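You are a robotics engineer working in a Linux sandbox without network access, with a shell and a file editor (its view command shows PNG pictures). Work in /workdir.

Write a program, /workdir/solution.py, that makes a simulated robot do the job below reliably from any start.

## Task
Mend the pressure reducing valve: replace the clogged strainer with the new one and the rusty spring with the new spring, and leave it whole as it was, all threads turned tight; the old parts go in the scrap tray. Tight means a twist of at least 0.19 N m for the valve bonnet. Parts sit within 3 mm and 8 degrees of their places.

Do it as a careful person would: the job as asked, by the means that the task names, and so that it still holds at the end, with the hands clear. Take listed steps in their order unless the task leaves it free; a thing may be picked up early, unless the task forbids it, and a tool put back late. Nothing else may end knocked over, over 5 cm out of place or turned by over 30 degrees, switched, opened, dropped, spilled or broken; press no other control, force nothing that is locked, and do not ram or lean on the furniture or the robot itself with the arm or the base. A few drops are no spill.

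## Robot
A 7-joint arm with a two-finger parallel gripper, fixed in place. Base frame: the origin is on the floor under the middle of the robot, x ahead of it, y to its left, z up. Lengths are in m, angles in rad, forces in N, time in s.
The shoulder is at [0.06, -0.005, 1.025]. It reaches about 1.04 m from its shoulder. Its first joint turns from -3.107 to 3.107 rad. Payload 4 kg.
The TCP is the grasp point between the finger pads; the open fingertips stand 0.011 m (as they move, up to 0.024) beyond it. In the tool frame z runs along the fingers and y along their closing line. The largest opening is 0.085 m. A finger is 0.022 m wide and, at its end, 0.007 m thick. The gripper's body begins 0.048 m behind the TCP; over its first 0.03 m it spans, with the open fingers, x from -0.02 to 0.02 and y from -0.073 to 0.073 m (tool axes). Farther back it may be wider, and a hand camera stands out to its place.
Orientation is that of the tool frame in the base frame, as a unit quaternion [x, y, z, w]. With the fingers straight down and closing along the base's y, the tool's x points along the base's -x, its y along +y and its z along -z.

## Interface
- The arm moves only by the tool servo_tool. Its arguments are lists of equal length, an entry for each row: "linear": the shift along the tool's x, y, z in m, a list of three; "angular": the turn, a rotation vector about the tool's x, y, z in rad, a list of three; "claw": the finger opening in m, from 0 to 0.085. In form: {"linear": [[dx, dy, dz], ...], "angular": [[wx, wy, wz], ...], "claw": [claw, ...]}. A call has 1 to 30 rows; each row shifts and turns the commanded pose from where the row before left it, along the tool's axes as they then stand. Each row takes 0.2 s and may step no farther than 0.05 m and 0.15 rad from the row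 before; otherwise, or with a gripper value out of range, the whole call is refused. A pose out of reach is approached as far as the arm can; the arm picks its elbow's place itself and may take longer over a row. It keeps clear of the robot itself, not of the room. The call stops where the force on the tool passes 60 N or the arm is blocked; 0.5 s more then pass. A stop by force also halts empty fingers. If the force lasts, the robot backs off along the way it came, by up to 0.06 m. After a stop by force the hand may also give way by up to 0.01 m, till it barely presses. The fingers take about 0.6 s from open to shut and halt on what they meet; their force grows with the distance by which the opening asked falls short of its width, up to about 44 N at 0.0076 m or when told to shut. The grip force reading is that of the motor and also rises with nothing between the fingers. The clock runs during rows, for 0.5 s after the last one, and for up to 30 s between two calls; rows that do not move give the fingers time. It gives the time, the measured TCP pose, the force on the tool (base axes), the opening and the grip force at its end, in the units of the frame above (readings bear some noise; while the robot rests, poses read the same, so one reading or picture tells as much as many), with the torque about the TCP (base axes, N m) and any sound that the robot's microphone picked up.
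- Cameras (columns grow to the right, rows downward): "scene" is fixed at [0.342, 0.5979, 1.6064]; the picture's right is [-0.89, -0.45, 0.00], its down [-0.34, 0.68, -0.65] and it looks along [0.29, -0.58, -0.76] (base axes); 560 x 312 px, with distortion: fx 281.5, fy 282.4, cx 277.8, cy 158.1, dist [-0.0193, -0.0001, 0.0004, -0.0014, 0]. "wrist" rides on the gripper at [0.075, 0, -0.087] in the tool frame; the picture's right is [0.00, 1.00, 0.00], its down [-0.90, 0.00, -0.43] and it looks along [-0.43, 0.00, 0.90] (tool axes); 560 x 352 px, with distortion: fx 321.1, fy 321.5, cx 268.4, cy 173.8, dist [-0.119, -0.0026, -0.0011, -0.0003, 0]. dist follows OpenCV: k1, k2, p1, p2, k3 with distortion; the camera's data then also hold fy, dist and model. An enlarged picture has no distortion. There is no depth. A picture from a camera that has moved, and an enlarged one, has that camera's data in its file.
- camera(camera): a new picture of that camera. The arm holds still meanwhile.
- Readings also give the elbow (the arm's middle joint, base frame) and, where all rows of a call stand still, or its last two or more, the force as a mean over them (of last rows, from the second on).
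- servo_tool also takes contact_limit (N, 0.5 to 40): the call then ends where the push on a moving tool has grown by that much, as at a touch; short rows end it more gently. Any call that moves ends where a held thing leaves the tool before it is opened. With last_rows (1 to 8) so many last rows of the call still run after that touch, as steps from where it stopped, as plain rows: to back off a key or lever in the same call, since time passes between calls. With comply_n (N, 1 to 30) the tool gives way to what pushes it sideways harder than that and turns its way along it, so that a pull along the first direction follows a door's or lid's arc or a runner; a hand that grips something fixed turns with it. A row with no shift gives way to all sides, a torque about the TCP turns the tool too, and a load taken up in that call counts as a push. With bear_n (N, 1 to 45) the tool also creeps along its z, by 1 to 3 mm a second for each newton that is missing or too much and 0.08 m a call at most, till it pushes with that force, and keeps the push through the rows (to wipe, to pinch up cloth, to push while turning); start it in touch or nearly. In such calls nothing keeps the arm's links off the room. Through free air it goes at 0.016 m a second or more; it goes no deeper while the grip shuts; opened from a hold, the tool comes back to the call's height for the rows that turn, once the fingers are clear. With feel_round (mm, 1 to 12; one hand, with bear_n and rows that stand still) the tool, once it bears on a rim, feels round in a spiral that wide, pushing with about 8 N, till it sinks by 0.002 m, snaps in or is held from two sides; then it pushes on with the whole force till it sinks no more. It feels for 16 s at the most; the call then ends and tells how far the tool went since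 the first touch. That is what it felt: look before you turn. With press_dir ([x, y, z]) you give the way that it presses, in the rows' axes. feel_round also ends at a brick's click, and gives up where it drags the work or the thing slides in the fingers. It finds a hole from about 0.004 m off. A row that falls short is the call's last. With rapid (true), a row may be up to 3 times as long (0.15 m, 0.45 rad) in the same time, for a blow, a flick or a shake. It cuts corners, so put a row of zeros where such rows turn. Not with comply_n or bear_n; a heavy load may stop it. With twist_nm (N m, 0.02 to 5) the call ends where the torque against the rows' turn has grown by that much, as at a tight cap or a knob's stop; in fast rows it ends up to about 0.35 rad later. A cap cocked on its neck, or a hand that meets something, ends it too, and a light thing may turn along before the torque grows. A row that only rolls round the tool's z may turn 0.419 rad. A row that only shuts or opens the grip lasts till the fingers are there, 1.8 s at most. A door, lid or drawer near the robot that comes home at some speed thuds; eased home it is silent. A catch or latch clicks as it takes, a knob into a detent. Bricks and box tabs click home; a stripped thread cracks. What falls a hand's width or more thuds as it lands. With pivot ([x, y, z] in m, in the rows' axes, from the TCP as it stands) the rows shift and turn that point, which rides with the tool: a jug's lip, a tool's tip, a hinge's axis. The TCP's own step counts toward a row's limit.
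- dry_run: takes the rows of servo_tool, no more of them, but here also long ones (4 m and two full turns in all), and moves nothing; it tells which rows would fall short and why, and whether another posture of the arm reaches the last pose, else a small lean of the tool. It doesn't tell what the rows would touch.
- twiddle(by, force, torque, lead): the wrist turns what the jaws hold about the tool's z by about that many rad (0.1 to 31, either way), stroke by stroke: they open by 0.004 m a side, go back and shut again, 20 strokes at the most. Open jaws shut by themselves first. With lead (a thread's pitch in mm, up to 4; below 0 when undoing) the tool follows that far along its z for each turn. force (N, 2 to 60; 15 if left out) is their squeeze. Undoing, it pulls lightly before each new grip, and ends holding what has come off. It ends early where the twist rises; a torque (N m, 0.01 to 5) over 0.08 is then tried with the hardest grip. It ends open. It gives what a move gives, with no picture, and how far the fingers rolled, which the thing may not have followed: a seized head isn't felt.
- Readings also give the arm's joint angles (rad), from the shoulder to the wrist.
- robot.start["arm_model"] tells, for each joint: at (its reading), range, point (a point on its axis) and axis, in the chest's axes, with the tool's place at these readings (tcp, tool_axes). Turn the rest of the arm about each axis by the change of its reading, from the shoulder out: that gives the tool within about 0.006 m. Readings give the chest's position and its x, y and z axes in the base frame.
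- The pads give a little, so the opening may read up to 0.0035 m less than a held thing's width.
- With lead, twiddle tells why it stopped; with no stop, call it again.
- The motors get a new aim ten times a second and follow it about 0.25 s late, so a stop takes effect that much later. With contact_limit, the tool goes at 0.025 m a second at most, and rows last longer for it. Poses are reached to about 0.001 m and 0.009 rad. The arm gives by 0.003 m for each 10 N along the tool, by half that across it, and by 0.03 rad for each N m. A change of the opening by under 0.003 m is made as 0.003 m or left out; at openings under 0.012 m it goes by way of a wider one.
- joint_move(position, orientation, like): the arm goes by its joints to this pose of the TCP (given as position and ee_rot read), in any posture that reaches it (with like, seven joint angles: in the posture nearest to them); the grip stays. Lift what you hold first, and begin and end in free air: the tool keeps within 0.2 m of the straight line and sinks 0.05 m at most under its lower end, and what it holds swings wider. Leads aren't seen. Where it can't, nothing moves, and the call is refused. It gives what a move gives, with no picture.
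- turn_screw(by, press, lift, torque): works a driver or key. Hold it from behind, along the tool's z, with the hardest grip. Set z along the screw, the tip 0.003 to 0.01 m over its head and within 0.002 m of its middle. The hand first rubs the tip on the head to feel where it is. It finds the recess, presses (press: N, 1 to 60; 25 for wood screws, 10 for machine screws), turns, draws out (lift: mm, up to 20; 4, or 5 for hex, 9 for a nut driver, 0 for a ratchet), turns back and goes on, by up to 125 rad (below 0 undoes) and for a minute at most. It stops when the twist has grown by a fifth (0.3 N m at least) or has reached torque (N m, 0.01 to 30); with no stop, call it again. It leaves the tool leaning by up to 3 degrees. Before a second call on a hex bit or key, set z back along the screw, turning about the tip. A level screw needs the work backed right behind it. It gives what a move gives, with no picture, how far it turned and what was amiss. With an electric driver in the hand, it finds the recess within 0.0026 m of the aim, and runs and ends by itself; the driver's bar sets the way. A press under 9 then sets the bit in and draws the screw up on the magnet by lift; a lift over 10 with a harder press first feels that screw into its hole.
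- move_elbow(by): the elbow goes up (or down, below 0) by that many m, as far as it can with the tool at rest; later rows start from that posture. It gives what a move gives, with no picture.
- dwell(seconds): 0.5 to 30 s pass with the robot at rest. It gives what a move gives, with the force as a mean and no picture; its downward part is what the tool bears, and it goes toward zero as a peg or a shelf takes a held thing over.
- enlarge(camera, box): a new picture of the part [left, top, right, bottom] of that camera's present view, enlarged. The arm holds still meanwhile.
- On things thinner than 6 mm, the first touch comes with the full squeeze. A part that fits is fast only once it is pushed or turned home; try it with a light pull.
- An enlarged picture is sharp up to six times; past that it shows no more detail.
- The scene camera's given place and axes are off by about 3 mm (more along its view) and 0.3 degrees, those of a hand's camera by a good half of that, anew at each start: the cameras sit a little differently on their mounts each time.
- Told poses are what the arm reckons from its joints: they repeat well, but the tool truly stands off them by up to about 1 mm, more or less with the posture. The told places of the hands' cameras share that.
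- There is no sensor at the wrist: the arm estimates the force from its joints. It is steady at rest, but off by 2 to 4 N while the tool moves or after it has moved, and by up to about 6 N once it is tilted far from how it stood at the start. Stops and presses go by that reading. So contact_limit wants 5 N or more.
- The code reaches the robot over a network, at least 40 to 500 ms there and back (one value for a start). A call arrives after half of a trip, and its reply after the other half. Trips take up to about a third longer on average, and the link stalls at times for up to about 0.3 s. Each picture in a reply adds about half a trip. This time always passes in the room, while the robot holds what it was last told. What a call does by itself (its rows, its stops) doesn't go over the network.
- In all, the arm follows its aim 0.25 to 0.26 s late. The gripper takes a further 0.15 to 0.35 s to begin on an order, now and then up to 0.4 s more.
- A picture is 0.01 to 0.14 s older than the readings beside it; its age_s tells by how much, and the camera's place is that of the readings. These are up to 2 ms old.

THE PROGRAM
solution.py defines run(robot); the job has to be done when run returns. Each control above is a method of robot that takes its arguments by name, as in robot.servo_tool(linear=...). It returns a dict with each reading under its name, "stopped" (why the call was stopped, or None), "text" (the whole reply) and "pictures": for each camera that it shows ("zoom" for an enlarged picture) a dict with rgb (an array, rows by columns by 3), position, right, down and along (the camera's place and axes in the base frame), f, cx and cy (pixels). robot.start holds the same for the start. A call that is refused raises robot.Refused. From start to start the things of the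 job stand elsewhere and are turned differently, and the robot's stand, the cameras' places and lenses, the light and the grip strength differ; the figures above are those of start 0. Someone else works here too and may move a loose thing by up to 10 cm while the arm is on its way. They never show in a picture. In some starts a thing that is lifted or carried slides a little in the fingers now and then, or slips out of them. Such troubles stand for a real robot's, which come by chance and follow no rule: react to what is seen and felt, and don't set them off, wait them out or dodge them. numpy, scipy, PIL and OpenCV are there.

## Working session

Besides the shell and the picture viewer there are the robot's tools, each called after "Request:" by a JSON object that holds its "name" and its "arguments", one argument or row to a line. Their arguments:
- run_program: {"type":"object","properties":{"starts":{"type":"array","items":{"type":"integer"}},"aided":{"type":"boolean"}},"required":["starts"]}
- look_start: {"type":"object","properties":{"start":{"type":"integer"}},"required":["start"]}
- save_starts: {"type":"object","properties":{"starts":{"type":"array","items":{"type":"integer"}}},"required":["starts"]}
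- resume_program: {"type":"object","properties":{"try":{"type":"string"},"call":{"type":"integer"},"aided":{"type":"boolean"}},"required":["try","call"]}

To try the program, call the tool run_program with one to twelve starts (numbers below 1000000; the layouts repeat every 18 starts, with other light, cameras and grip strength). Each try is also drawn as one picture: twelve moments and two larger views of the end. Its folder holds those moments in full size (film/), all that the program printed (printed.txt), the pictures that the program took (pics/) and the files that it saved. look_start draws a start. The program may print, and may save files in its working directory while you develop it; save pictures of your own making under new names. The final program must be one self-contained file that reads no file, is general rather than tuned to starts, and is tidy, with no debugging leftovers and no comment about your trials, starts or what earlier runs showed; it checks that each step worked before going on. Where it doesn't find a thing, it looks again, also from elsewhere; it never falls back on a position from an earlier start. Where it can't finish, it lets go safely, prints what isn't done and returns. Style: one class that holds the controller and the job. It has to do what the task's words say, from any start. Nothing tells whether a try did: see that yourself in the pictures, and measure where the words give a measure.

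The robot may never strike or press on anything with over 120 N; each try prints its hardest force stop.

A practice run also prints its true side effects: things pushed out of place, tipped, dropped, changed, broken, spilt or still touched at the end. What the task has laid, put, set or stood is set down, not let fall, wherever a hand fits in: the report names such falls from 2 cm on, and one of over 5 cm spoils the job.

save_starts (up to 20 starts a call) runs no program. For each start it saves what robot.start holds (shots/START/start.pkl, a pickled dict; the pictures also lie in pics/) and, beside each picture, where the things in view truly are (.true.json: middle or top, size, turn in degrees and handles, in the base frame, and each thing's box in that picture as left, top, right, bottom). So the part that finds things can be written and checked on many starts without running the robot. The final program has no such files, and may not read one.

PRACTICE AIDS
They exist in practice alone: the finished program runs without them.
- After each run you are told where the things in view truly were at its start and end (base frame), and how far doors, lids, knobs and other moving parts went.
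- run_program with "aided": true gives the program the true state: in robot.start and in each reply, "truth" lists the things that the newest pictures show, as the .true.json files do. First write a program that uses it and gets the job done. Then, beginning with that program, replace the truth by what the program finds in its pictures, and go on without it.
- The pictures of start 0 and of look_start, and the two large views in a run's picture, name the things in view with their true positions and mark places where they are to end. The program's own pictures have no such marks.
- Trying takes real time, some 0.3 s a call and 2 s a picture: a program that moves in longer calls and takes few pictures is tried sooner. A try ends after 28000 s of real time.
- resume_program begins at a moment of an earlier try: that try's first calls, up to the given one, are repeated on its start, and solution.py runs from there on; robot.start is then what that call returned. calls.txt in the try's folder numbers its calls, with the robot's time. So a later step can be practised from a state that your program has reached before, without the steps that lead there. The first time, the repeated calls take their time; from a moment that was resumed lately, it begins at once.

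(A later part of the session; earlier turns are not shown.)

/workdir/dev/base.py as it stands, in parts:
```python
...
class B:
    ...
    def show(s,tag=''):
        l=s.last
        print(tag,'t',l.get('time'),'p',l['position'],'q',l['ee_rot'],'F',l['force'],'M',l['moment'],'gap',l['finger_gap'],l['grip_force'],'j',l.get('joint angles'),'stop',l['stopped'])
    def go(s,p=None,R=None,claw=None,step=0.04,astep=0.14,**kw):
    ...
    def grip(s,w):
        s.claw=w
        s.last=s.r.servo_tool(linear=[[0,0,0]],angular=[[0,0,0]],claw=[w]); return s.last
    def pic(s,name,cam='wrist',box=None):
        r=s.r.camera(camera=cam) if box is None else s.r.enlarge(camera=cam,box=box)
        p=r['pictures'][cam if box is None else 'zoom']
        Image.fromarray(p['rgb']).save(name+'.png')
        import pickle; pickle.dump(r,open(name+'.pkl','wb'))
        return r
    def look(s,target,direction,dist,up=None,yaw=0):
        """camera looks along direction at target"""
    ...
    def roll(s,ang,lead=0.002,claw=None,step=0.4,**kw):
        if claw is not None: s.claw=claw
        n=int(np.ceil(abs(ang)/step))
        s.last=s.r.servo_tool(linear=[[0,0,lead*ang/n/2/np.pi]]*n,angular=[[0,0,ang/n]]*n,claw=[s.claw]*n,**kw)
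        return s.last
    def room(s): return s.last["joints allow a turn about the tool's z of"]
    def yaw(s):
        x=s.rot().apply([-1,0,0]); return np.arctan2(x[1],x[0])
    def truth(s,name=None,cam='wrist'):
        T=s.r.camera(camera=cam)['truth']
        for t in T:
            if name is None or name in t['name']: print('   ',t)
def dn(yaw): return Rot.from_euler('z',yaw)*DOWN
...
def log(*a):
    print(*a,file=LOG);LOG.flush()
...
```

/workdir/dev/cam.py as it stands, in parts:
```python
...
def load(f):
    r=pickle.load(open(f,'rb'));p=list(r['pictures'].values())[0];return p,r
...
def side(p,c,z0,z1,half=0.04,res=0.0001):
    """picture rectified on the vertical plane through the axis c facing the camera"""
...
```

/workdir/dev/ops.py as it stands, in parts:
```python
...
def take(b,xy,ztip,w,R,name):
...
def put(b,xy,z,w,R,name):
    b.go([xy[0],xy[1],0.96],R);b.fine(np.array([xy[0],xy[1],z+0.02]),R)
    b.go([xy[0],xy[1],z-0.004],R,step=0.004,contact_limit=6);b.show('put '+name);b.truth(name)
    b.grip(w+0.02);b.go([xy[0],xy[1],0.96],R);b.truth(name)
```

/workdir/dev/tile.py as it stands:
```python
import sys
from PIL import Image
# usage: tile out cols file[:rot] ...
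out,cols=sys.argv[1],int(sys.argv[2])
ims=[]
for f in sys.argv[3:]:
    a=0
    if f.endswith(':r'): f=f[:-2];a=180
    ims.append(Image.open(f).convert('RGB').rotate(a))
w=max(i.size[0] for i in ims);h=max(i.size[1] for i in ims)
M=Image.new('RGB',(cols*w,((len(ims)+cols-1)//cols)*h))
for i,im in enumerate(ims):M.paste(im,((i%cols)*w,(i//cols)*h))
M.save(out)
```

```bash
cd /workdir; cat > dev/e9.py <<'E'
def run(robot):
    b=B(robot);R=dn(np.pi);v=np.array([0.565,-0.16]);b.claw=0
    b.roll(4.3);b.show('turn');b.truth('bonnet','scene')
    for k in range(14):
        b.last=robot.servo_tool(linear=[[0,0,0]]*4,angular=[[0,0,0.1]]+[[0,0,0]]*3,claw=[0]*4)
        T={t['name']:t for t in robot.camera(camera='scene')['truth']}
        log('yaw %.3f'%b.yaw(),b.last['joint angles'][6],b.last['moment'],b.last['force'],T['valve bonnet']['yaw'],T.get('reducing valve stand',{}).get('yaw'),[l for l in b.last['text'].split('\n') if 'sound' in l or 'heard' in l or 'stop' in l])
        if b.room()[0]<0.3:
            b.grip(0.06);b.roll(-2,0);b.fine(np.array([v[0],v[1],0.875]),dn(b.yaw()));b.grip(0);b.show('regrip')
    print(b.last['text'])
E
cat dev/base.py dev/ops.py dev/e9.py > solution.py
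```

```text
(no output)
```

Request:
{"name": "resume_program", "arguments": {
  "try": "runs/011_start2",
  "call": 369,
  "aided": true
}}

```text
start 2: the program ran to its end; ended at 550 s after 30 calls; force stops 0; side effects: rv bonnet is still touched; picture: runs/012_start2/film.png
truly, at the start (base frame, m): new strainer middle [0.533, 0.127, 0.774], turned 102.0 degrees; new spring middle [0.47, 0.041, 0.777], turned 146.0 degrees; valve bonnet middle [0.565, -0.16, 0.853], turned -90.0 degrees; scrap top [0.575, 0.308, 0.744], turned -69.0 degrees; scrap tray middle [0.575, 0.308, 0.755], turned -69.0 degrees; spares board middle [0.57, 0.091, 0.748], turned -87.0 degrees
truly, at the end (base frame, m): valve bonnet middle [0.565, -0.159, 0.853], turned 94.0 degrees; clogged strainer middle [0.575, 0.339, 0.761], turned -90.0 degrees; rusty spring middle [0.575, 0.28, 0.764], turned -90.0 degrees; scrap top [0.575, 0.308, 0.744], turned -69.0 degrees; reducing valve stand middle [0.565, -0.159, 0.775], turned -89.0 degrees; spares board middle [0.57, 0.091, 0.748], turned -87.0 degrees; reducing valve leaflet middle [0.835, 0.075, 0.873], turned -89.0 degrees
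time: 550.2
position: [0.5649, -0.1587, 0.8747]
ee_rot: [0.34, 0.94, 0.001, -0.003]
force: [0.3, 1.5, -0.9]
mean force: [0.43, 1.52, -0.83]
moment: [0.3, 0.13, 0.76]
finger_gap: 0.0442
grip_force: 45.0
joint angles: [0.33, 1.044, 1.365, 1.482, -1.021, 1.443, -2.779]
elbow: [0.4099, 0.1089, 1.2309]
joints allow a turn about the tool's z of: [0.349, -6.283]
chest position: [-0.0, 0.0001, 1.0248]
chest axes: [[1.0, 0.0, 0.0], [0.0, 1.0, -0.0001], [0.0, 0.0001, 1.0]]
```

```bash
cd /workdir; d=$(ls -d runs/*start2 | tail -1); echo $d; cd $d; cat log.txt | cut -c1-230; tail -1 calls.txt
```

```text
runs/012_start2
turn t 526.7 p [0.5654, -0.1585, 0.8746] yaw 0.68 F [-0.3, 1.4, 0.4] M [0.45, 0.1, 0.09] gap 0.0432 44.4  
    valve bonnet [0.565, -0.159, 0.853] 153.0 0 [0.798, 0.907]
yaw 0.582 -1.599 [0.24, 0.07, 0.01] [0.6, 3.5, -0.6] 147.0 -89.0 []
yaw 0.478 -1.695 [0.16, -0.33, 0.03] [-1.1, 3.5, -0.7] 141.0 -89.0 []
yaw 0.384 -1.78 [-0.03, 0.24, 0.12] [2.3, 4.9, 2.0] 136.0 -89.0 []
yaw 0.283 -1.873 [0.25, 0.02, 0.1] [3.7, 1.0, 0.6] 130.0 -89.0 []
yaw 0.180 -1.969 [0.53, 0.25, 0.04] [5.4, 0.6, 2.0] 124.0 -89.0 []
yaw 0.086 -2.054 [0.22, -0.39, 0.12] [1.3, 2.9, 1.4] 119.0 -89.0 []
yaw -0.016 -2.15 [0.33, -0.14, 0.18] [2.5, 0.9, 0.6] 113.0 -89.0 []
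yaw -0.116 -2.234 [0.11, -0.01, 0.26] [3.3, 2.4, 0.9] 107.0 -89.0 []
yaw -0.210 -2.323 [0.49, -0.05, 0.33] [3.4, -0.6, -2.4] 102.0 -89.0 []
yaw -0.311 -2.414 [0.25, -0.19, 0.37] [2.1, 0.0, -0.3] 97.0 -89.0 []
yaw -0.411 -2.508 [0.31, -0.07, 0.24] [3.0, 0.1, -0.4] 94.0 -89.0 []
yaw -0.483 -2.574 [0.11, -0.15, 1.18] [5.1, -1.1, 0.4] 94.0 -89.0 []
yaw -0.588 -2.679 [-0.19, 0.22, 0.99] [3.4, 2.5, -2.0] 94.0 -89.0 []
yaw -0.694 -2.779 [0.3, 0.13, 0.76] [0.3, 1.5, -0.9] 94.0 -89.0 []
399 550.3 s camera
```

```bash
cd /workdir; cat > dev/e10.py <<'E'
def zoomat(b,name,P,half,cam='scene'):
    c=b.r.camera(camera=cam)['pictures'][cam]
    d=np.array(P)-c['position'];w=d@c['along'];u=d@c['right']/w*c['f']+c['cx'];v=d@c['down']/w*c['f']+c['cy'];h=half/w*c['f']
    b.pic(name,cam,[int(u-h),int(v-h),int(u+h),int(v+h)])
def run(robot):
    b=B(robot);R=dn(np.pi);v=np.array([0.565,-0.16])
    b.go([0.5,-0.37,1.0],R)
    for name,t,dist,half,yaw in [('s_cart',[0.5,-0.411,0.767],0.25,45,np.pi/2),('s_plate',[0.5,-0.33,0.75],0.25,30,np.pi/4),('s_bon',[0.564,-0.36,0.795],0.3,70,np.pi/2)]:
        # camera above the fingers, which point forward and down
        el=0.35
        a=Rot.from_euler('z',yaw-0.6).apply([np.cos(el),0,-np.sin(el)])
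        p,R2=b.look(t,a,dist,yaw=yaw-0.6+np.pi)
        log(p,R2.apply([0,0,1]))
        b.go([p[0],p[1],1.0],R2);b.go(p+[0,0,0.05],R2);b.show()
        zoomat(b,name,t,half/321*dist,'wrist')
        b.go([p[0],p[1],1.0],R2)
    cam=np.array([0.2826,-0.3743,1.6106])
    P=np.array([0.45,-0.05,1.1])
    d=P-cam;d/=np.linalg.norm(d)
    for name,ax in [('hand_side',1),('hand_front',0)]:
        z=np.cross(d,np.cross([0.8,0.2,-0.6],d));z/=np.linalg.norm(z)
        if ax==1: y=d;x=np.cross(y,z)
        else: x=-d;y=np.cross(z,x)
        R2=Rot.from_matrix(np.stack([x,y,z],1))
        b.go(P+z*0.08,R2,claw=0.05);b.go(P+z*0.08,R2);b.show(name)
        zoomat(b,name,P,0.14)
        pickle.dump(b.last,open(name+'_pose.pkl','wb'))
import pickle
E
cat dev/base.py dev/ops.py dev/e10.py > solution.py
```

```text
(no output)
```

Request:
{"name": "resume_program", "arguments": {
  "try": "runs/009_start2",
  "call": 170,
  "aided": true
}}

```text
start 2: the program crashed; ended at 270 s after 15 calls; force stops 0; side effects: none; picture: runs/013_start2/film.png
truly, at the start (base frame, m): new strainer middle [0.533, 0.127, 0.774], turned 102.0 degrees; new spring middle [0.47, 0.041, 0.777], turned 146.0 degrees; valve bonnet middle [0.565, -0.16, 0.853], turned -90.0 degrees; scrap top [0.575, 0.308, 0.744], turned -69.0 degrees; scrap tray middle [0.575, 0.308, 0.755], turned -69.0 degrees; spares board middle [0.57, 0.091, 0.748], turned -87.0 degrees
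truly, at the end (base frame, m): new strainer middle [0.533, 0.127, 0.774], turned 102.0 degrees; valve cartridge middle [0.5, -0.411, 0.767], turned -90.0 degrees; new spring middle [0.47, 0.041, 0.777], turned 146.0 degrees; spring plate middle [0.5, -0.33, 0.751], turned -90.0 degrees; valve bonnet middle [0.564, -0.36, 0.794], turned 97.0 degrees; clogged strainer middle [0.575, 0.339, 0.761], turned -90.0 degrees; rusty spring middle [0.575, 0.28, 0.764], turned -90.0 degrees; scrap top [0.575, 0.308, 0.744], turned -69.0 degrees; folded red t-shirt middle [0.614, -0.789, 0.769], turned -89.0 degrees; reducing valve stand middle [0.565, -0.16, 0.775], turned -90.0 degrees
Traceback (most recent call last):
  File "solution.py", line 127, in run
    zoomat(b,name,t,half/321*dist,'wrist')
    ~~~~~~^^^^^^^^^^^^^^^^^^^^^^^^^^^^^^^^
  File "solution.py", line 116, in zoomat
    b.pic(name,cam,[int(u-h),int(v-h),int(u+h),int(v+h)])
    ~~~~~^^^^^^^^^^^^^^^^^^^^^^^^^^^^^^^^^^^^^^^^^^^^^^^^
  File "solution.py", line 31, in pic
    r=s.r.camera(camera=cam) if box is None else s.r.enlarge(camera=cam,box=box)
                                                 ~~~~~~~~~~~^^^^^^^^^^^^^^^^^^^^
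Refused: 383 is not a number from 0 to 352
```

```bash
cd /workdir; d=$(ls -d runs/*start2 | tail -1); echo $d; cat $d/log.txt | cut -c1-130; cd dev; cat > meas.py <<E
from cam import *
from scipy.spatial.transform import Rotation as Rot
d='../$d/'
out=[]
for n,c,h in [('s_cart',[0.5,-0.411],0.06),('s_plate',[0.5,-0.33],0.03),('s_bon',[0.564,-0.36],0.12)]:
    p,r=load(d+n+'.pkl');cv2.imwrite(n+'.png',side(p,c,0.74,0.74+h,0.03 if h<0.1 else 0.04,0.0001 if h<0.1 else 0.0002)[...,::-1])
for n,ax in [('hand_side',0),('hand_front',1)]:
    p,r=load(d+n+'.pkl');l=pickle.load(open(d+n+'_pose.pkl','rb'));R=Rot.from_quat(l['ee_rot']).as_matrix()
    zs=np.arange(-0.22,0.04,0.0005);ss=np.arange(-0.14,0.14,0.0005)
    P=np.array(l['position'])+zs[:,None,None]*R[:,2]+ss[None,:,None]*R[:,ax]-p['position']
    w=P@p['along'];u=P@p['right']/w*p['f']+p['cx'];v=P@p['down']/w*p['f']+p['cy']
    im=cv2.remap(p['rgb'],u.astype('f4'),v.astype('f4'),cv2.INTER_LINEAR)
    for k in range(0,len(zs),40): im[k,::4]=(255,255,0);cv2.putText(im,'%.0f'%(zs[k]*1000),(0,k),0,0.4,(0,255,255))
    for k in range(0,len(ss),40): im[::4,k]=(255,255,0);cv2.putText(im,'%.0f'%(ss[k]*1000),(k,12),0,0.4,(0,255,255))
    cv2.imwrite(n+'.png',im[...,::-1])
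E
python3 meas.py; python3 tile.py a.png 3 s_cart.png s_plate.png s_bon.png hand_side.png hand_front.png
```

```text
runs/013_start2
[ 0.42029681 -0.52750183  0.78626481] [0.56212516 0.82165607 0.09432178]
 t 257.9 p [0.4368, -0.4922, 0.9964] yaw -2.88 F [-0.2, 1.6, -2.8] M [0.42, -0.57, -0.19] gap 0.0851 0.0  
[ 0.3612621  -0.35602057  0.76926481] [0.9784811  0.18351607 0.09432178]
 t 263.6 p [0.3619, -0.3566, 0.8177] yaw 0.18 F [1.1, -1.2, -4.2] M [0.3, -0.9, 0.21] gap 0.0851 0.0  
[ 0.45777633 -0.51526671  0.8314097 ] [0.56212516 0.82165607 0.09432178]
 t 269.8 p [0.439, -0.484, 0.9989] yaw 0.85 F [-0.4, 0.1, -2.6] M [0.61, -0.55, -0.15] gap 0.0851 0.1  Traceback (most recent call last):
  File "/workdir/dev/meas.py", line 6, in <module>
    p,r=load(d+n+'.pkl');cv2.imwrite(n+'.png',side(p,c,0.74,0.74+h,0.03 if h<0.1 else 0.04,0.0001 if h<0.1 else 0.0002)[...,::-1])
        ~~~~^^^^^^^^^^^^
  File "/workdir/dev/cam.py", line 3, in load
    r=pickle.load(open(f,'rb'));p=list(r['pictures'].values())[0];return p,r
                  ~~~~^^^^^^^^
FileNotFoundError: [Errno 2] No such file or directory: '../runs/013_start2/s_bon.pkl'
Traceback (most recent call last):
  File "/workdir/dev/tile.py", line 9, in <module>
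    ims.append(Image.open(f).convert('RGB').rotate(a))
               ~~~~~~~~~~^^^
FileNotFoundError: [Errno 2] No such file or directory: 's_bon.png'
```

View /workdir/dev/a.png

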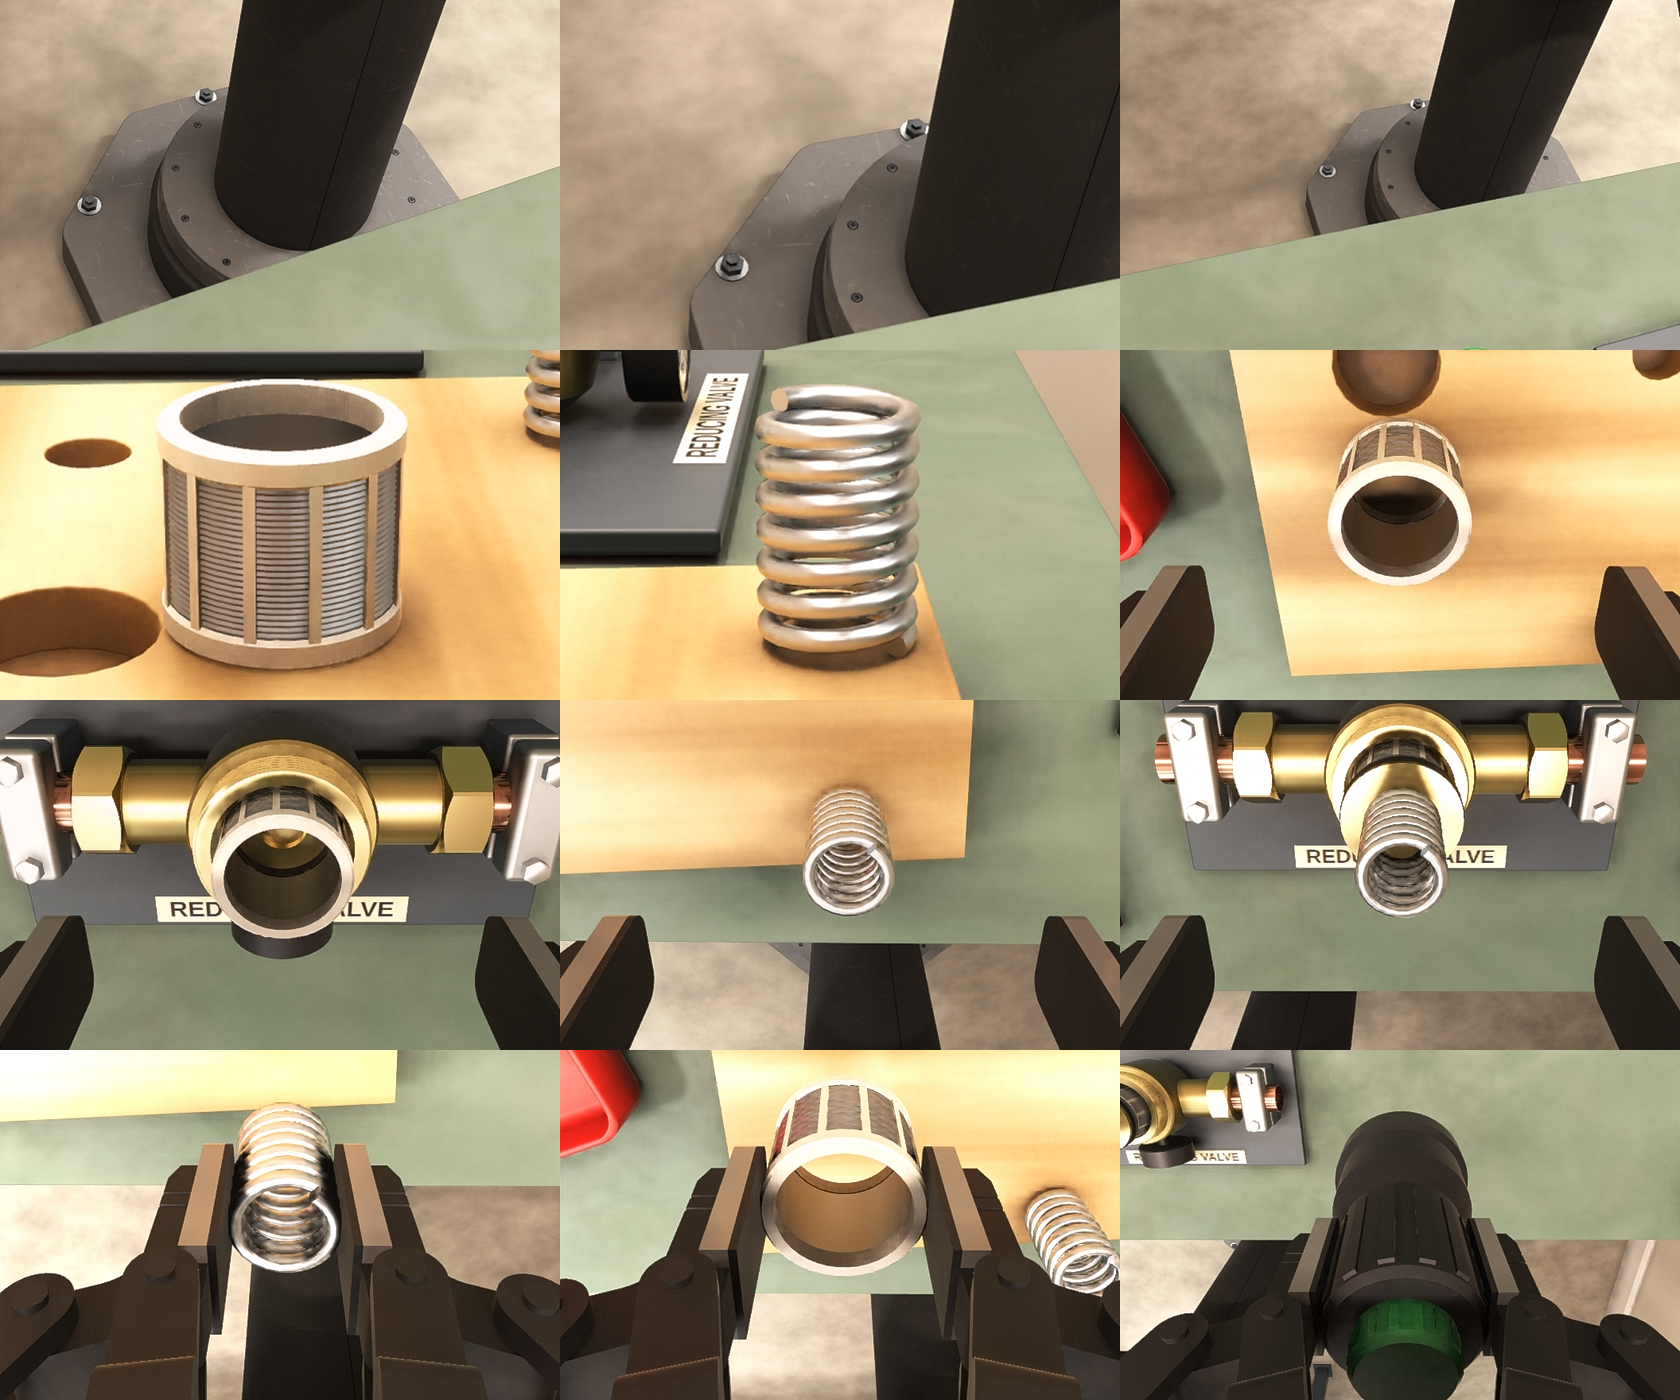

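```bash
cd /workdir; python3 - <<'E'
s=open('dev/e10.py').read()
s=s[:s.index('def run')]
s+='''import pickle
def run(robot):
    b=B(robot);R=dn(np.pi)
    cam=np.array([0.2826,-0.3743,1.6106])
    P=np.array([0.5,-0.1,1.2])
    d=P-cam;d/=np.linalg.norm(d)
    z=np.cross(d,np.cross([0.8,0.2,-0.6],d));z/=np.linalg.norm(z)
    def present(name,ax,off,half):
        if ax==1: y=-d;x=np.cross(y,z)
        else: x=-d;y=np.cross(z,x)
        R2=Rot.from_matrix(np.stack([x,y,z],1))
        b.last=robot.joint_move(position=(P-z*off).tolist(),orientation=R2.as_quat().tolist(),like=[0,0.3,0,1.5,0,1,0]);b.show(name)
        zoomat(b,name,P,half)
        pickle.dump(b.last,open(name+'_pose.pkl','wb'))
    def home(): b.last=robot.joint_move(position=[0.5,-0.35,1.05],orientation=R.as_quat().tolist(),like=[0,0.3,0,1.3,0,1.5,0])
    b.go([0.5,-0.37,1.05],R,claw=0.05)
    r=robot.dry_run(linear=[[0.1,0,0],[-0.6,0,0]],angular=[[0,0,0],[0,0,0]],claw=[0.05]*2);print({k:v for k,v in r.items() if k!='truth'})
    r=robot.dry_run(linear=[[0.1,0,0]],angular=[[0,0,0]],claw=[0.05]);print({k:v for k,v in r.items() if k!='truth'})
    present('hand_side',1,-0.09,0.14);present('hand_front',0,-0.09,0.14);home()
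    for name,xy,zt,w in [('cartridge',[0.5,-0.411],0.7725,0.041),('spring plate',[0.5,-0.33],0.750,0.029),('bonnet',[0.564,-0.36],0.80,0.043)]:
        zz=take(b,xy,zt,w,R,name);b.go([xy[0],xy[1],1.05],R)
        present(name.split()[-1],0,0.025,0.04 if name!='bonnet' else 0.07);home();put(b,xy,zz,w,R,name);b.go([xy[0],xy[1],1.05],R)
'''
open('dev/e10.py','w').write(s)
E
cat dev/base.py dev/ops.py dev/e10.py > solution.py
```

```text
(no output)
```

Request:
{"name": "resume_program", "arguments": {
  "try": "runs/009_start2",
  "call": 170,
  "aided": true
}}

```text
start 2: the program crashed; ended at 255 s after 4 calls; force stops 0; side effects: none; picture: runs/014_start2/film.png
truly, at the start (base frame, m): new strainer middle [0.533, 0.127, 0.774], turned 102.0 degrees; new spring middle [0.47, 0.041, 0.777], turned 146.0 degrees; valve bonnet middle [0.565, -0.16, 0.853], turned -90.0 degrees; scrap top [0.575, 0.308, 0.744], turned -69.0 degrees; scrap tray middle [0.575, 0.308, 0.755], turned -69.0 degrees; spares board middle [0.57, 0.091, 0.748], turned -87.0 degrees
truly, at the end (base frame, m): new strainer middle [0.533, 0.127, 0.774], turned 102.0 degrees; valve cartridge middle [0.5, -0.411, 0.767], turned -90.0 degrees; new spring middle [0.47, 0.041, 0.777], turned 146.0 degrees; spring plate middle [0.5, -0.33, 0.751], turned -90.0 degrees; valve bonnet middle [0.564, -0.36, 0.794], turned 97.0 degrees; clogged strainer middle [0.575, 0.339, 0.761], turned -90.0 degrees; rusty spring middle [0.575, 0.28, 0.764], turned -90.0 degrees; scrap top [0.575, 0.308, 0.744], turned -69.0 degrees; reducing valve stand middle [0.565, -0.16, 0.775], turned -90.0 degrees
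{'stopped': None, 'text': 'every row is in reach', 'every row is in reach': '', 'pictures': {}}
{'stopped': None, 'text': 'every row is in reach', 'every row is in reach': '', 'pictures': {}}
Traceback (most recent call last):
  File "solution.py", line 135, in run
    present('hand_side',1,-0.09,0.14);present('hand_front',0,-0.09,0.14);home()
    ~~~~~~~^^^^^^^^^^^^^^^^^^^^^^^^^^
  File "solution.py", line 128, in present
    b.last=robot.joint_move(position=(P-z*off).tolist(),orientation=R2.as_quat().tolist(),like=[0,0.3,0,1.5,0,1,0]);b.show(name)
           ~~~~~~~~~~~~~~~~^^^^^^^^^^^^^^^^^^^^^^^^^^^^^^^^^^^^^^^^^^^^^^^^^^^^^^^^^^^^^^^^^^^^^^^^^^^^^^^^^^^^^^^^
Refused: it found no way there; nothing moved
```

```bash
cd /workdir; d=$(ls -d runs/*start2 | tail -1); echo $d; cd dev; cat > meas.py <<E
from cam import *
from scipy.spatial.transform import Rotation as Rot
d='../$d/'
for n,ax,z0,z1,hw,res in [('hand_side',0,-0.22,0.04,0.14,0.0005),('hand_front',1,-0.22,0.04,0.14,0.0005),('cartridge',1,-0.005,0.06,0.03,0.000125),('plate',1,0.005,0.04,0.03,0.000125),('bonnet',1,-0.04,0.09,0.06,0.00025)]:
    p,r=load(d+n+'.pkl');l=pickle.load(open(d+n+'_pose.pkl','rb'));R=Rot.from_quat(l['ee_rot']).as_matrix()
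    zs=np.arange(z0,z1,res);ss=np.arange(-hw,hw,res)
    P=np.array(l['position'])+zs[:,None,None]*R[:,2]+ss[None,:,None]*R[:,ax]-p['position']
    w=P@p['along'];u=P@p['right']/w*p['f']+p['cx'];v=P@p['down']/w*p['f']+p['cy']
    im=cv2.remap(p['rgb'],u.astype('f4'),v.astype('f4'),cv2.INTER_LINEAR)
    im=(255*(im/255.)**0.7).astype('u1')
    for k in range(0,len(zs),40): im[k,::4]=(255,255,0);cv2.putText(im,'%.0f'%(zs[k]*1000),(0,k),0,0.4,(0,0,255))
    for k in range(0,len(ss),40): im[::4,k]=(255,255,0);cv2.putText(im,'%.0f'%(ss[k]*1000),(k,12),0,0.4,(0,0,255))
    cv2.imwrite(n+'.png',im[...,::-1])
E
python3 meas.py && python3 tile.py c.png 3 hand_side.png hand_front.png bonnet.png cartridge.png plate.png
```

```text
runs/014_start2Traceback (most recent call last):
  File "/workdir/dev/meas.py", line 5, in <module>
    p,r=load(d+n+'.pkl');l=pickle.load(open(d+n+'_pose.pkl','rb'));R=Rot.from_quat(l['ee_rot']).as_matrix()
        ~~~~^^^^^^^^^^^^
  File "/workdir/dev/cam.py", line 3, in load
    r=pickle.load(open(f,'rb'));p=list(r['pictures'].values())[0];return p,r
                  ~~~~^^^^^^^^
FileNotFoundError: [Errno 2] No such file or directory: '../runs/014_start2/hand_side.pkl'
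```

```bash
cd /workdir/dev; cat > kin.py <<'E'
import pickle,numpy as np
from scipy.spatial.transform import Rotation as Rot
from scipy.optimize import least_squares
d=pickle.load(open('/workdir/shots/0/start.pkl','rb'));M=d['arm_model'];chest=np.array(d['chest position'])
lo,hi=np.array(M['range']).T
def fk(q):
    R=np.eye(3);t=np.zeros(3)
    for a,p,ang in zip(M['axis'],M['point'],np.array(q)-M['at']):
        r=Rot.from_rotvec(np.array(a)/np.linalg.norm(a)*ang).as_matrix();t=t+R@(p-r@p);R=R@r
    return R@M['tcp']+t+chest,R@np.array(M['tool_axes']).T
def ik(p,R,q0=[0,0.5,0,1.3,0,1.2,0]):
    q0=np.array(q0,float)
    def f(q):
        P,Q=fk(q);return np.r_[(P-p)*3,Rot.from_matrix(Q@R.T).as_rotvec(),0.01*(q-q0)]
    s=least_squares(f,q0,bounds=(lo+0.05,hi-0.05));return s.x,np.linalg.norm(s.fun[:6])
if __name__=='__main__':
    print(fk([-0.094, 0.55, 0.305, 1.438, -0.169, 1.182, -1.028]),fk([-0.04, 0.183, -0.045, 1.321, 0.007, 1.635, -0.003]))
    cam=np.array([0.2826,-0.3743,1.6106])
    for P in [[0.5,-0.1,1.2],[0.6,-0.1,1.15],[0.65,0,1.15]]:
        P=np.array(P);d=P-cam;d/=np.linalg.norm(d)
        for zz in [[0.8,0.2,-0.6],[0.8,-0.6,0],[0,1,0],[1,0,0]]:
            z=np.cross(d,np.cross(zz,d));z/=np.linalg.norm(z)
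            o=[]
            for ax in (1,0):
                if ax==1: y=-d;x=np.cross(y,z)
                else: x=-d;y=np.cross(z,x)
                q,e=ik(P+0.05*z,np.stack([x,y,z],1));o+=[q.round(1),round(e,3)]
            print(P,z.round(2),*o)
E
python3 kin.py
```

```text
(array([ 0.54677797, -0.13932592,  0.95215554]), array([[ 1.21312780e-01, -9.92610267e-01, -2.84297194e-03],
       [-9.92614344e-01, -1.21312590e-01, -2.32302344e-04],
       [-1.14302654e-04,  2.85015586e-03, -9.99995957e-01]])) (array([ 4.50555451e-01, -2.59363421e-04,  1.15021909e+00]), array([[ 9.99996073e-01,  8.35556196e-04,  2.68240711e-03],
       [ 8.32183104e-04, -9.99998858e-01,  1.26581437e-03],
       [ 2.68346171e-03, -1.26357715e-03, -9.99995626e-01]]))
[ 0.5 -0.1  1.2] [ 0.87 -0.48  0.14] [-0.2  0.2 -0.3  2.5  2.5  1.3 -1.9] 0.001 [ 0.   0.2 -0.1  2.5 -0.6 -1.3 -0.4] 0.002
[ 0.5 -0.1  1.2] [ 0.79 -0.61  0.01] [ 0.   0.1 -0.2  2.4  2.1  1.2 -1.7] 0.001 [ 0.2  0.1  0.   2.4 -1.  -1.2 -0.2] 0.001
[ 0.5 -0.1  1.2] [-0.24  0.86  0.45] [-1.   1.2 -0.9  1.2 -1.   2.  -2.3] 0.001 [-1.1  1.4 -1.4  1.2 -0.7  1.7  2.1] 0.0
[ 0.5 -0.1  1.2] [ 0.92 -0.22  0.34] [-1.1  0.7 -1.3  2.5 -0.  -1.6  1.7] 0.078 [-1.1  0.8 -1.4  2.5 -0.  -1.7  0.3] 0.078
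[ 0.6  -0.1   1.15] [ 0.81 -0.54  0.24] [-0.1  0.6 -0.3  2.2  2.5  1.6 -1.9] 0.001 [ 0.4  0.6  0.3  2.2 -0.7 -1.4 -0.6] 0.001
[ 0.6  -0.1   1.15] [ 0.73 -0.67  0.11] [ 0.   0.5 -0.2  2.1  2.2  1.5 -1.8] 0.001 [ 0.6  0.5  0.5  2.1 -1.  -1.2 -0.4] 0.0
[ 0.6  -0.1   1.15] [-0.25  0.9   0.36] [-0.8  1.4 -1.2  0.7 -0.7  2.  -2.5] 0.002 [-0.8  1.4 -1.2  0.7 -0.7  2.   2.2] 0.0
[ 0.6  -0.1   1.15] [ 0.86 -0.26  0.44] [ 0.4  0.8  0.7  2.3 -0.3 -1.7  0.5] 0.001 [-0.1  0.7 -0.   2.3 -0.2 -1.9 -0.6] 0.001
[0.65 0.   1.15] [ 0.73 -0.69  0.02] [ 0.4  0.6 -0.1  1.8  1.9  1.4 -1.7] 0.001 [ 0.7  0.6  0.4  1.8 -1.3 -1.1 -0.2] 0.0
[0.65 0.   1.15] [ 0.75 -0.66  0.07] [ 0.3  0.6 -0.1  1.9  2.   1.4 -1.8] 0.001 [ 0.7  0.6  0.5  1.9 -1.3 -1.1 -0.3] 0.0
[0.65 0.   1.15] [-0.33  0.84  0.42] [-0.5  1.5 -1.2  0.5 -0.8  2.  -2.5] 0.002 [-0.5  1.5 -1.2  0.5 -0.8  2.   2.2] 0.0
[0.65 0.   1.15] [ 0.85 -0.33  0.41] [ 0.1  0.7 -0.2  2.1  2.7  1.8 -2. ] 0.001 [ 0.4  0.7  0.2  2.1 -0.6 -1.6 -0.7] 0.001
```

```bash
cd /workdir; sed -i 's/P=np.array(\[0.5,-0.1,1.2\])/P=np.array([0.62,-0.1,1.17])/; s/\[0.8,0.2,-0.6\],d/[0.73,-0.67,0.11],d/; s/like=\[0,0.3,0,1.5,0,1,0\]/like=[0.6,0.5,0.5,2.1,-1,-1.2,-0.4]/; s/if ax==1: y=-d/if ax==1: y=d/; s/-0.09,0.14/-0.07,0.15/g' dev/e10.py; python3 - <<'E'
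s=open('/workdir/dev/e10.py').read()
s=s.replace("b.last=robot.joint_move(position=(P-z*off).tolist(),orientation=R2.as_quat().tolist(),like=[0.6,0.5,0.5,2.1,-1,-1.2,-0.4]);b.show(name)","""b.go([0.62,-0.3,1.15],dn(np.pi))
        b.go(P-z*off,R2);b.go(P-z*off,R2);b.show(name);log(P-z*off,b.last['joint angles'])""")
s=s.replace("def home(): b.last=robot.joint_move(position=[0.5,-0.35,1.05],orientation=R.as_quat().tolist(),like=[0,0.3,0,1.3,0,1.5,0])","def home(): b.go([0.62,-0.3,1.15],R);b.go([0.5,-0.37,1.05],R)")
s='\n'.join(l for l in s.split('\n') if 'dry_run' not in l)
open('/workdir/dev/e10.py','w').write(s)
E
cat dev/base.py dev/ops.py dev/e10.py > solution.py
```

```text
(no output)
```

Request:
{"name": "resume_program", "arguments": {
  "try": "runs/009_start2",
  "call": 170,
  "aided": true
}}

```text
start 2: the program crashed; ended at 265 s after 6 calls; force stops 0; side effects: none; picture: runs/015_start2/film.png
truly, at the start (base frame, m): new strainer middle [0.533, 0.127, 0.774], turned 102.0 degrees; new spring middle [0.47, 0.041, 0.777], turned 146.0 degrees; valve bonnet middle [0.565, -0.16, 0.853], turned -90.0 degrees; scrap top [0.575, 0.308, 0.744], turned -69.0 degrees; scrap tray middle [0.575, 0.308, 0.755], turned -69.0 degrees; spares board middle [0.57, 0.091, 0.748], turned -87.0 degrees
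truly, at the end (base frame, m): new strainer middle [0.533, 0.127, 0.774], turned 102.0 degrees; reducing valve stand middle [0.565, -0.16, 0.775], turned -90.0 degrees; reducing valve leaflet middle [0.835, 0.075, 0.873], turned -89.0 degrees
Traceback (most recent call last):
  File "solution.py", line 134, in run
    present('hand_side',1,-0.07,0.15);present('hand_front',0,-0.07,0.15);home()
    ~~~~~~~^^^^^^^^^^^^^^^^^^^^^^^^^^
  File "solution.py", line 130, in present
    zoomat(b,name,P,half)
    ~~~~~~^^^^^^^^^^^^^^^
  File "solution.py", line 116, in zoomat
    b.pic(name,cam,[int(u-h),int(v-h),int(u+h),int(v+h)])
    ~~~~~^^^^^^^^^^^^^^^^^^^^^^^^^^^^^^^^^^^^^^^^^^^^^^^^
  File "solution.py", line 31, in pic
    r=s.r.camera(camera=cam) if box is None else s.r.enlarge(camera=cam,box=box)
                                                 ~~~~~~~~~~~^^^^^^^^^^^^^^^^^^^^
Refused: -5 is not a number from 0 to 312
```

```bash
cd /workdir; d=$(ls -d runs/*start2 | tail -1); echo $d; grep -A1 -e ^hand -e ^bonnet $d/log.txt | cut -c1-120; cd dev; sed -i "s#^d=.*#d='../$d/'#" meas.py; python3 meas.py && python3 tile.py c.png 3 hand_side.png hand_front.png bonnet.png cartridge.png plate.png && echo ok
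```

```text
runs/015_start2
hand_side t 264.6 p [0.6712, -0.1472, 1.1793] yaw 0.94 F [-0.3, -2.4, -2.8] M [-0.14, -0.39, 0.29] gap 0.0499 0.1  
[ 0.67040075 -0.14776249  1.17886056] [-0.602, 0.988, -1.311, 1.969, -0.511, -1.96, -1.176]Traceback (most recent call last):
  File "/workdir/dev/meas.py", line 5, in <module>
    p,r=load(d+n+'.pkl');l=pickle.load(open(d+n+'_pose.pkl','rb'));R=Rot.from_quat(l['ee_rot']).as_matrix()
        ~~~~^^^^^^^^^^^^
  File "/workdir/dev/cam.py", line 3, in load
    r=pickle.load(open(f,'rb'));p=list(r['pictures'].values())[0];return p,r
                  ~~~~^^^^^^^^
FileNotFoundError: [Errno 2] No such file or directory: '../runs/015_start2/hand_side.pkl'
```

```bash
cd /workdir; python3 - <<'E'
import pickle,numpy as np
c=pickle.load(open('shots/2/start.pkl','rb'))['pictures']['scene'];print(c['along'],c['right'],c['position']+0.62*c['along'])
s=open('/workdir/dev/e10.py').read()
s=s.replace("[int(u-h),int(v-h),int(u+h),int(v+h)]","[max(0,int(u-h)),max(0,int(v-h)),min(560,int(u+h)),min(312,int(v+h))]").replace("P=np.array([0.62,-0.1,1.17])","P=np.array([0.55,-0.1,1.12])")
open('/workdir/dev/e10.py','w').write(s)
E
cat dev/base.py dev/ops.py dev/e10.py > solution.py
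```

```text
[ 0.2703  0.4952 -0.8257] [ 0.8778 -0.4791  0.    ] [ 0.450186 -0.067276  1.098666]
```

Request:
{"name": "resume_program", "arguments": {
  "try": "runs/009_start2",
  "call": 170,
  "aided": true
}}

```text
start 2: the program ran to its end; ended at 426 s after 116 calls; force stops 0; side effects: none; picture: runs/016_start2/film.png
truly, at the start (base frame, m): new strainer middle [0.533, 0.127, 0.774], turned 102.0 degrees; new spring middle [0.47, 0.041, 0.777], turned 146.0 degrees; valve bonnet middle [0.565, -0.16, 0.853], turned -90.0 degrees; scrap top [0.575, 0.308, 0.744], turned -69.0 degrees; scrap tray middle [0.575, 0.308, 0.755], turned -69.0 degrees; spares board middle [0.57, 0.091, 0.748], turned -87.0 degrees
truly, at the end (base frame, m): new strainer middle [0.533, 0.127, 0.774], turned 102.0 degrees; valve cartridge middle [0.503, -0.463, 0.76], turned 69.0 degrees; new spring middle [0.47, 0.041, 0.777], turned 146.0 degrees; spring plate middle [0.502, -0.295, 0.753], turned -42.0 degrees; valve bonnet middle [0.475, -0.397, 0.766], turned 106.0 degrees; clogged strainer middle [0.575, 0.339, 0.761], turned -90.0 degrees; rusty spring middle [0.575, 0.28, 0.764], turned -90.0 degrees; scrap top [0.575, 0.308, 0.744], turned -69.0 degrees; reducing valve stand middle [0.565, -0.16, 0.775], turned -90.0 degrees; folded red t-shirt middle [0.631, -0.784, 0.749], turned -91.0 degrees; folded red t-shirt middle [0.614, -0.789, 0.769], turned -89.0 degrees
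```

```bash
cd /workdir; d=$(ls -d runs/*start2 | tail -1); echo $d; grep -A1 -e ^hand -e ^bonnet $d/log.txt | cut -c1-120; cd dev; sed -i "s#^d=.*#d='../$d/'#" meas.py; python3 meas.py && python3 tile.py c.png 3 hand_side.png hand_front.png bonnet.png cartridge.png plate.png && echo ok
```

```text
runs/016_start2
hand_side t 264.5 p [0.6039, -0.1447, 1.123] yaw 0.92 F [0.9, -2.2, -3.0] M [-0.09, -0.44, 0.24] gap 0.0499 0.1  
[ 0.60344411 -0.1450347   1.12395014] [-0.625, 0.927, -1.239, 2.255, -0.651, -2.026, -1.328]
hand_front t 278.4 p [0.6027, -0.1445, 1.124] yaw 0.79 F [0.0, -4.0, -3.6] M [-0.24, -0.49, 0.4] gap 0.0499 0.0  
[ 0.60344411 -0.1450347   1.12395014] [0.223, 0.48, 0.066, 2.285, -0.89, -1.365, -0.394]
--
bonnet t 403.4 p [0.5311, -0.0839, 1.1187] yaw 0.80 F [-0.9, -1.9, -4.3] M [-0.17, -0.37, 0.16] gap 0.0429 41.5  
[ 0.53091282 -0.08391618  1.11858924] [0.766, 0.457, 0.407, 2.447, -1.134, -1.349, -0.494]
ok
```

View /workdir/dev/c.png

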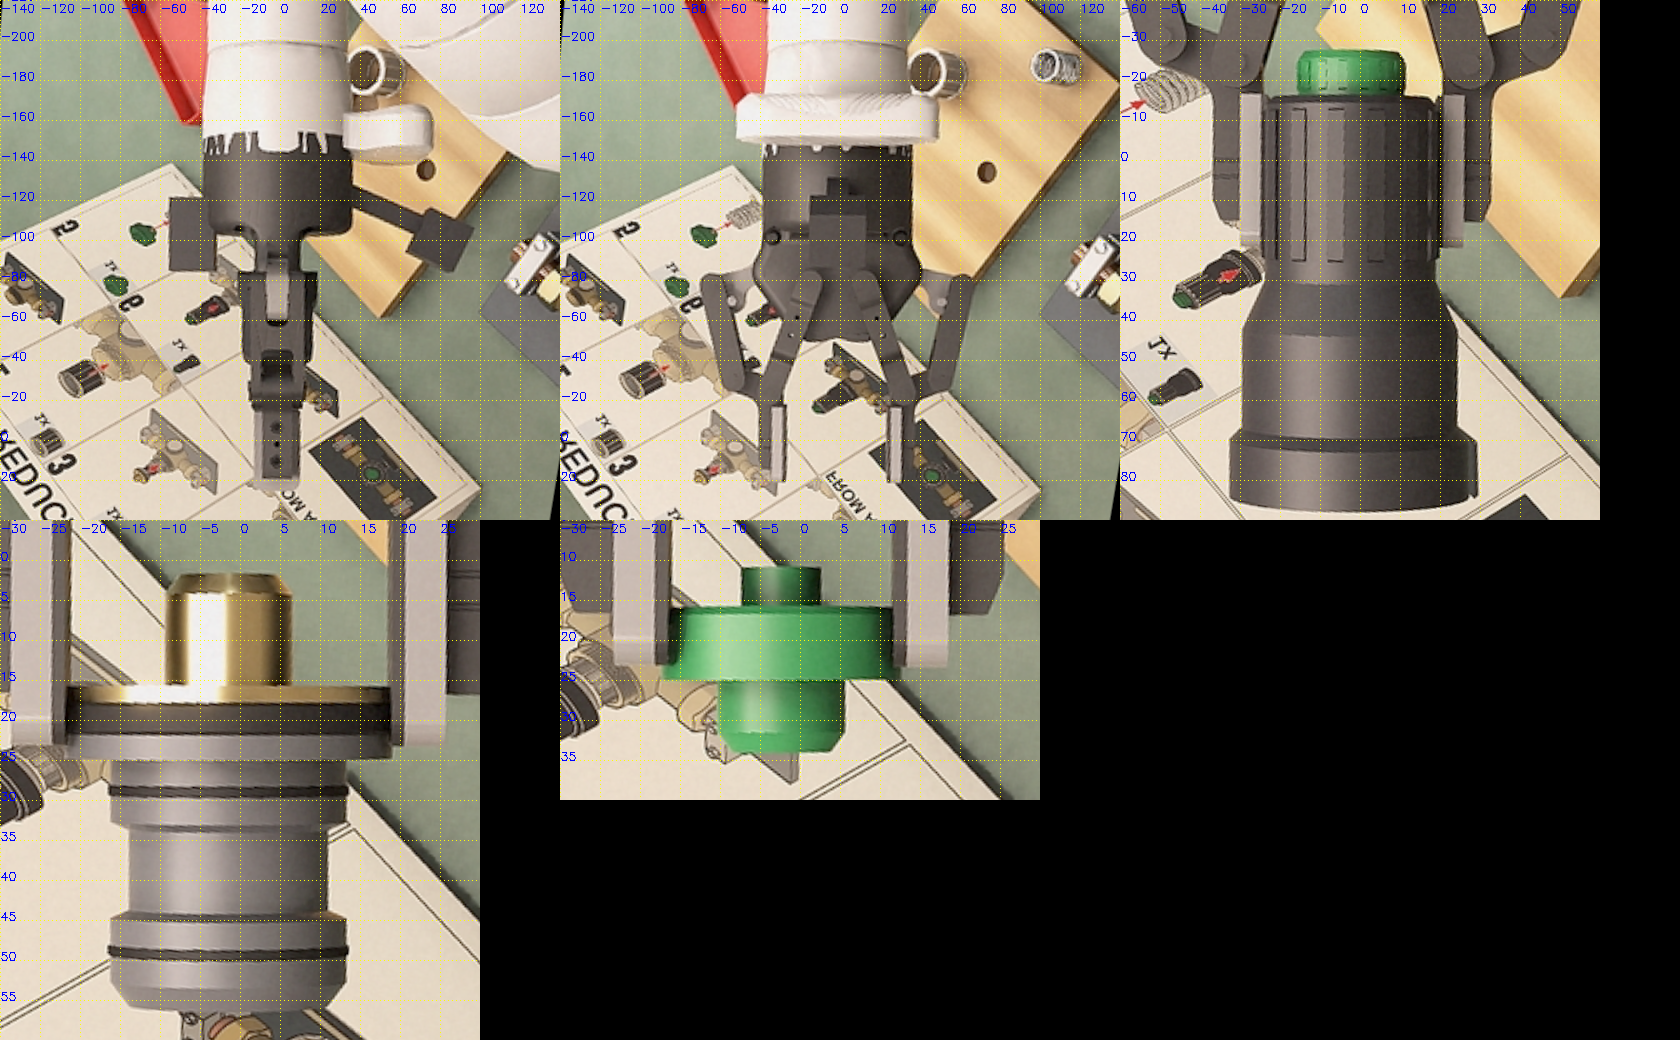

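```bash
cd /workdir; cut -c1-125 runs/016_start2/log.txt | grep -v -e "^\[" -e "^hand" -e "^at"
```

```text
grip t 293.8 p [0.5001, -0.4114, 0.7959] yaw 3.14 F [-0.8, 1.1, 1.4] M [-0.17, 0.11, 0.01] gap 0.0413 44.2  
    valve cartridge [0.5, -0.412, 0.767] -90.0 0 [0.74, 0.794]
lift t 296.6 p [0.4999, -0.4114, 0.8453] yaw 3.14 F [-2.9, -0.3, -1.6] M [0.0, -0.48, -0.08] gap 0.0413 44.1  
    valve cartridge [0.499, -0.412, 0.816] -90.0 0 [0.789, 0.843]
cartridge t 308.0 p [0.5304, -0.0838, 1.1188] yaw 0.81 F [-0.9, -2.1, -3.0] M [0.07, -0.37, 0.22] gap 0.0413 44.3  
put cartridge t 326.6 p [0.4963, -0.3879, 0.8957] yaw 3.08 F [1.0, -1.4, 1.3] M [0.27, 0.11, 0.15] gap 0.0413 44.8  
    valve cartridge [0.497, -0.389, 0.868] -94.0 2 [0.84, 0.895]
    valve cartridge [0.515, -0.448, 0.76] 58.0 78 [0.731, 0.789]
grip t 337.9 p [0.4998, -0.3297, 0.7741] yaw 3.14 F [-0.2, 0.0, -1.0] M [-0.01, 0.0, 0.25] gap 0.0288 44.8  
    spring plate [0.5, -0.331, 0.752] -90.0 1 [0.74, 0.763]
lift t 340.8 p [0.5002, -0.3298, 0.8245] yaw 3.14 F [1.0, -0.3, -0.3] M [-0.09, 0.18, 0.1] gap 0.0288 44.4  
    spring plate [0.5, -0.331, 0.801] -90.0 1 [0.79, 0.813]
plate t 350.1 p [0.5305, -0.0845, 1.1184] yaw 0.80 F [-1.3, -3.5, -3.3] M [-0.12, -0.53, 0.43] gap 0.0288 45.2  
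put spring plate t 368.5 p [0.5005, -0.3302, 0.7742] yaw -3.14 F [-0.3, 0.2, 2.8] M [0.0, -0.04, 0.12] gap 0.0288 45.0 stoppe
    spring plate [0.501, -0.331, 0.752] -89.0 1 [0.74, 0.763]
    spring plate [0.501, -0.331, 0.751] -89.0 0 [0.74, 0.763]
grip t 388.0 p [0.5641, -0.3595, 0.8227] yaw -3.14 F [2.0, -0.3, 0.2] M [-0.08, 0.09, 0.15] gap 0.0435 44.1  
    valve bonnet [0.575, -0.36, 0.795] 101.0 0 [0.74, 0.849]
lift t 390.9 p [0.5637, -0.3596, 0.8719] yaw -3.13 F [-0.2, -0.2, -4.8] M [0.03, 0.01, 0.04] gap 0.0435 44.4  
    valve bonnet [0.575, -0.36, 0.844] 101.0 1 [0.789, 0.899]
bonnet t 403.4 p [0.5311, -0.0839, 1.1187] yaw 0.80 F [-0.9, -1.9, -4.3] M [-0.17, -0.37, 0.16] gap 0.0429 41.5  
put bonnet t 422.4 p [0.5524, -0.3589, 0.8601] yaw 3.11 F [0.7, 0.4, -2.0] M [-0.07, 0.15, 0.14] gap 0.0422 41.3  
    valve bonnet [0.563, -0.36, 0.831] 90.0 4 [0.775, 0.887]
    valve bonnet [0.475, -0.397, 0.766] 106.0 96 [0.727, 0.805]
```

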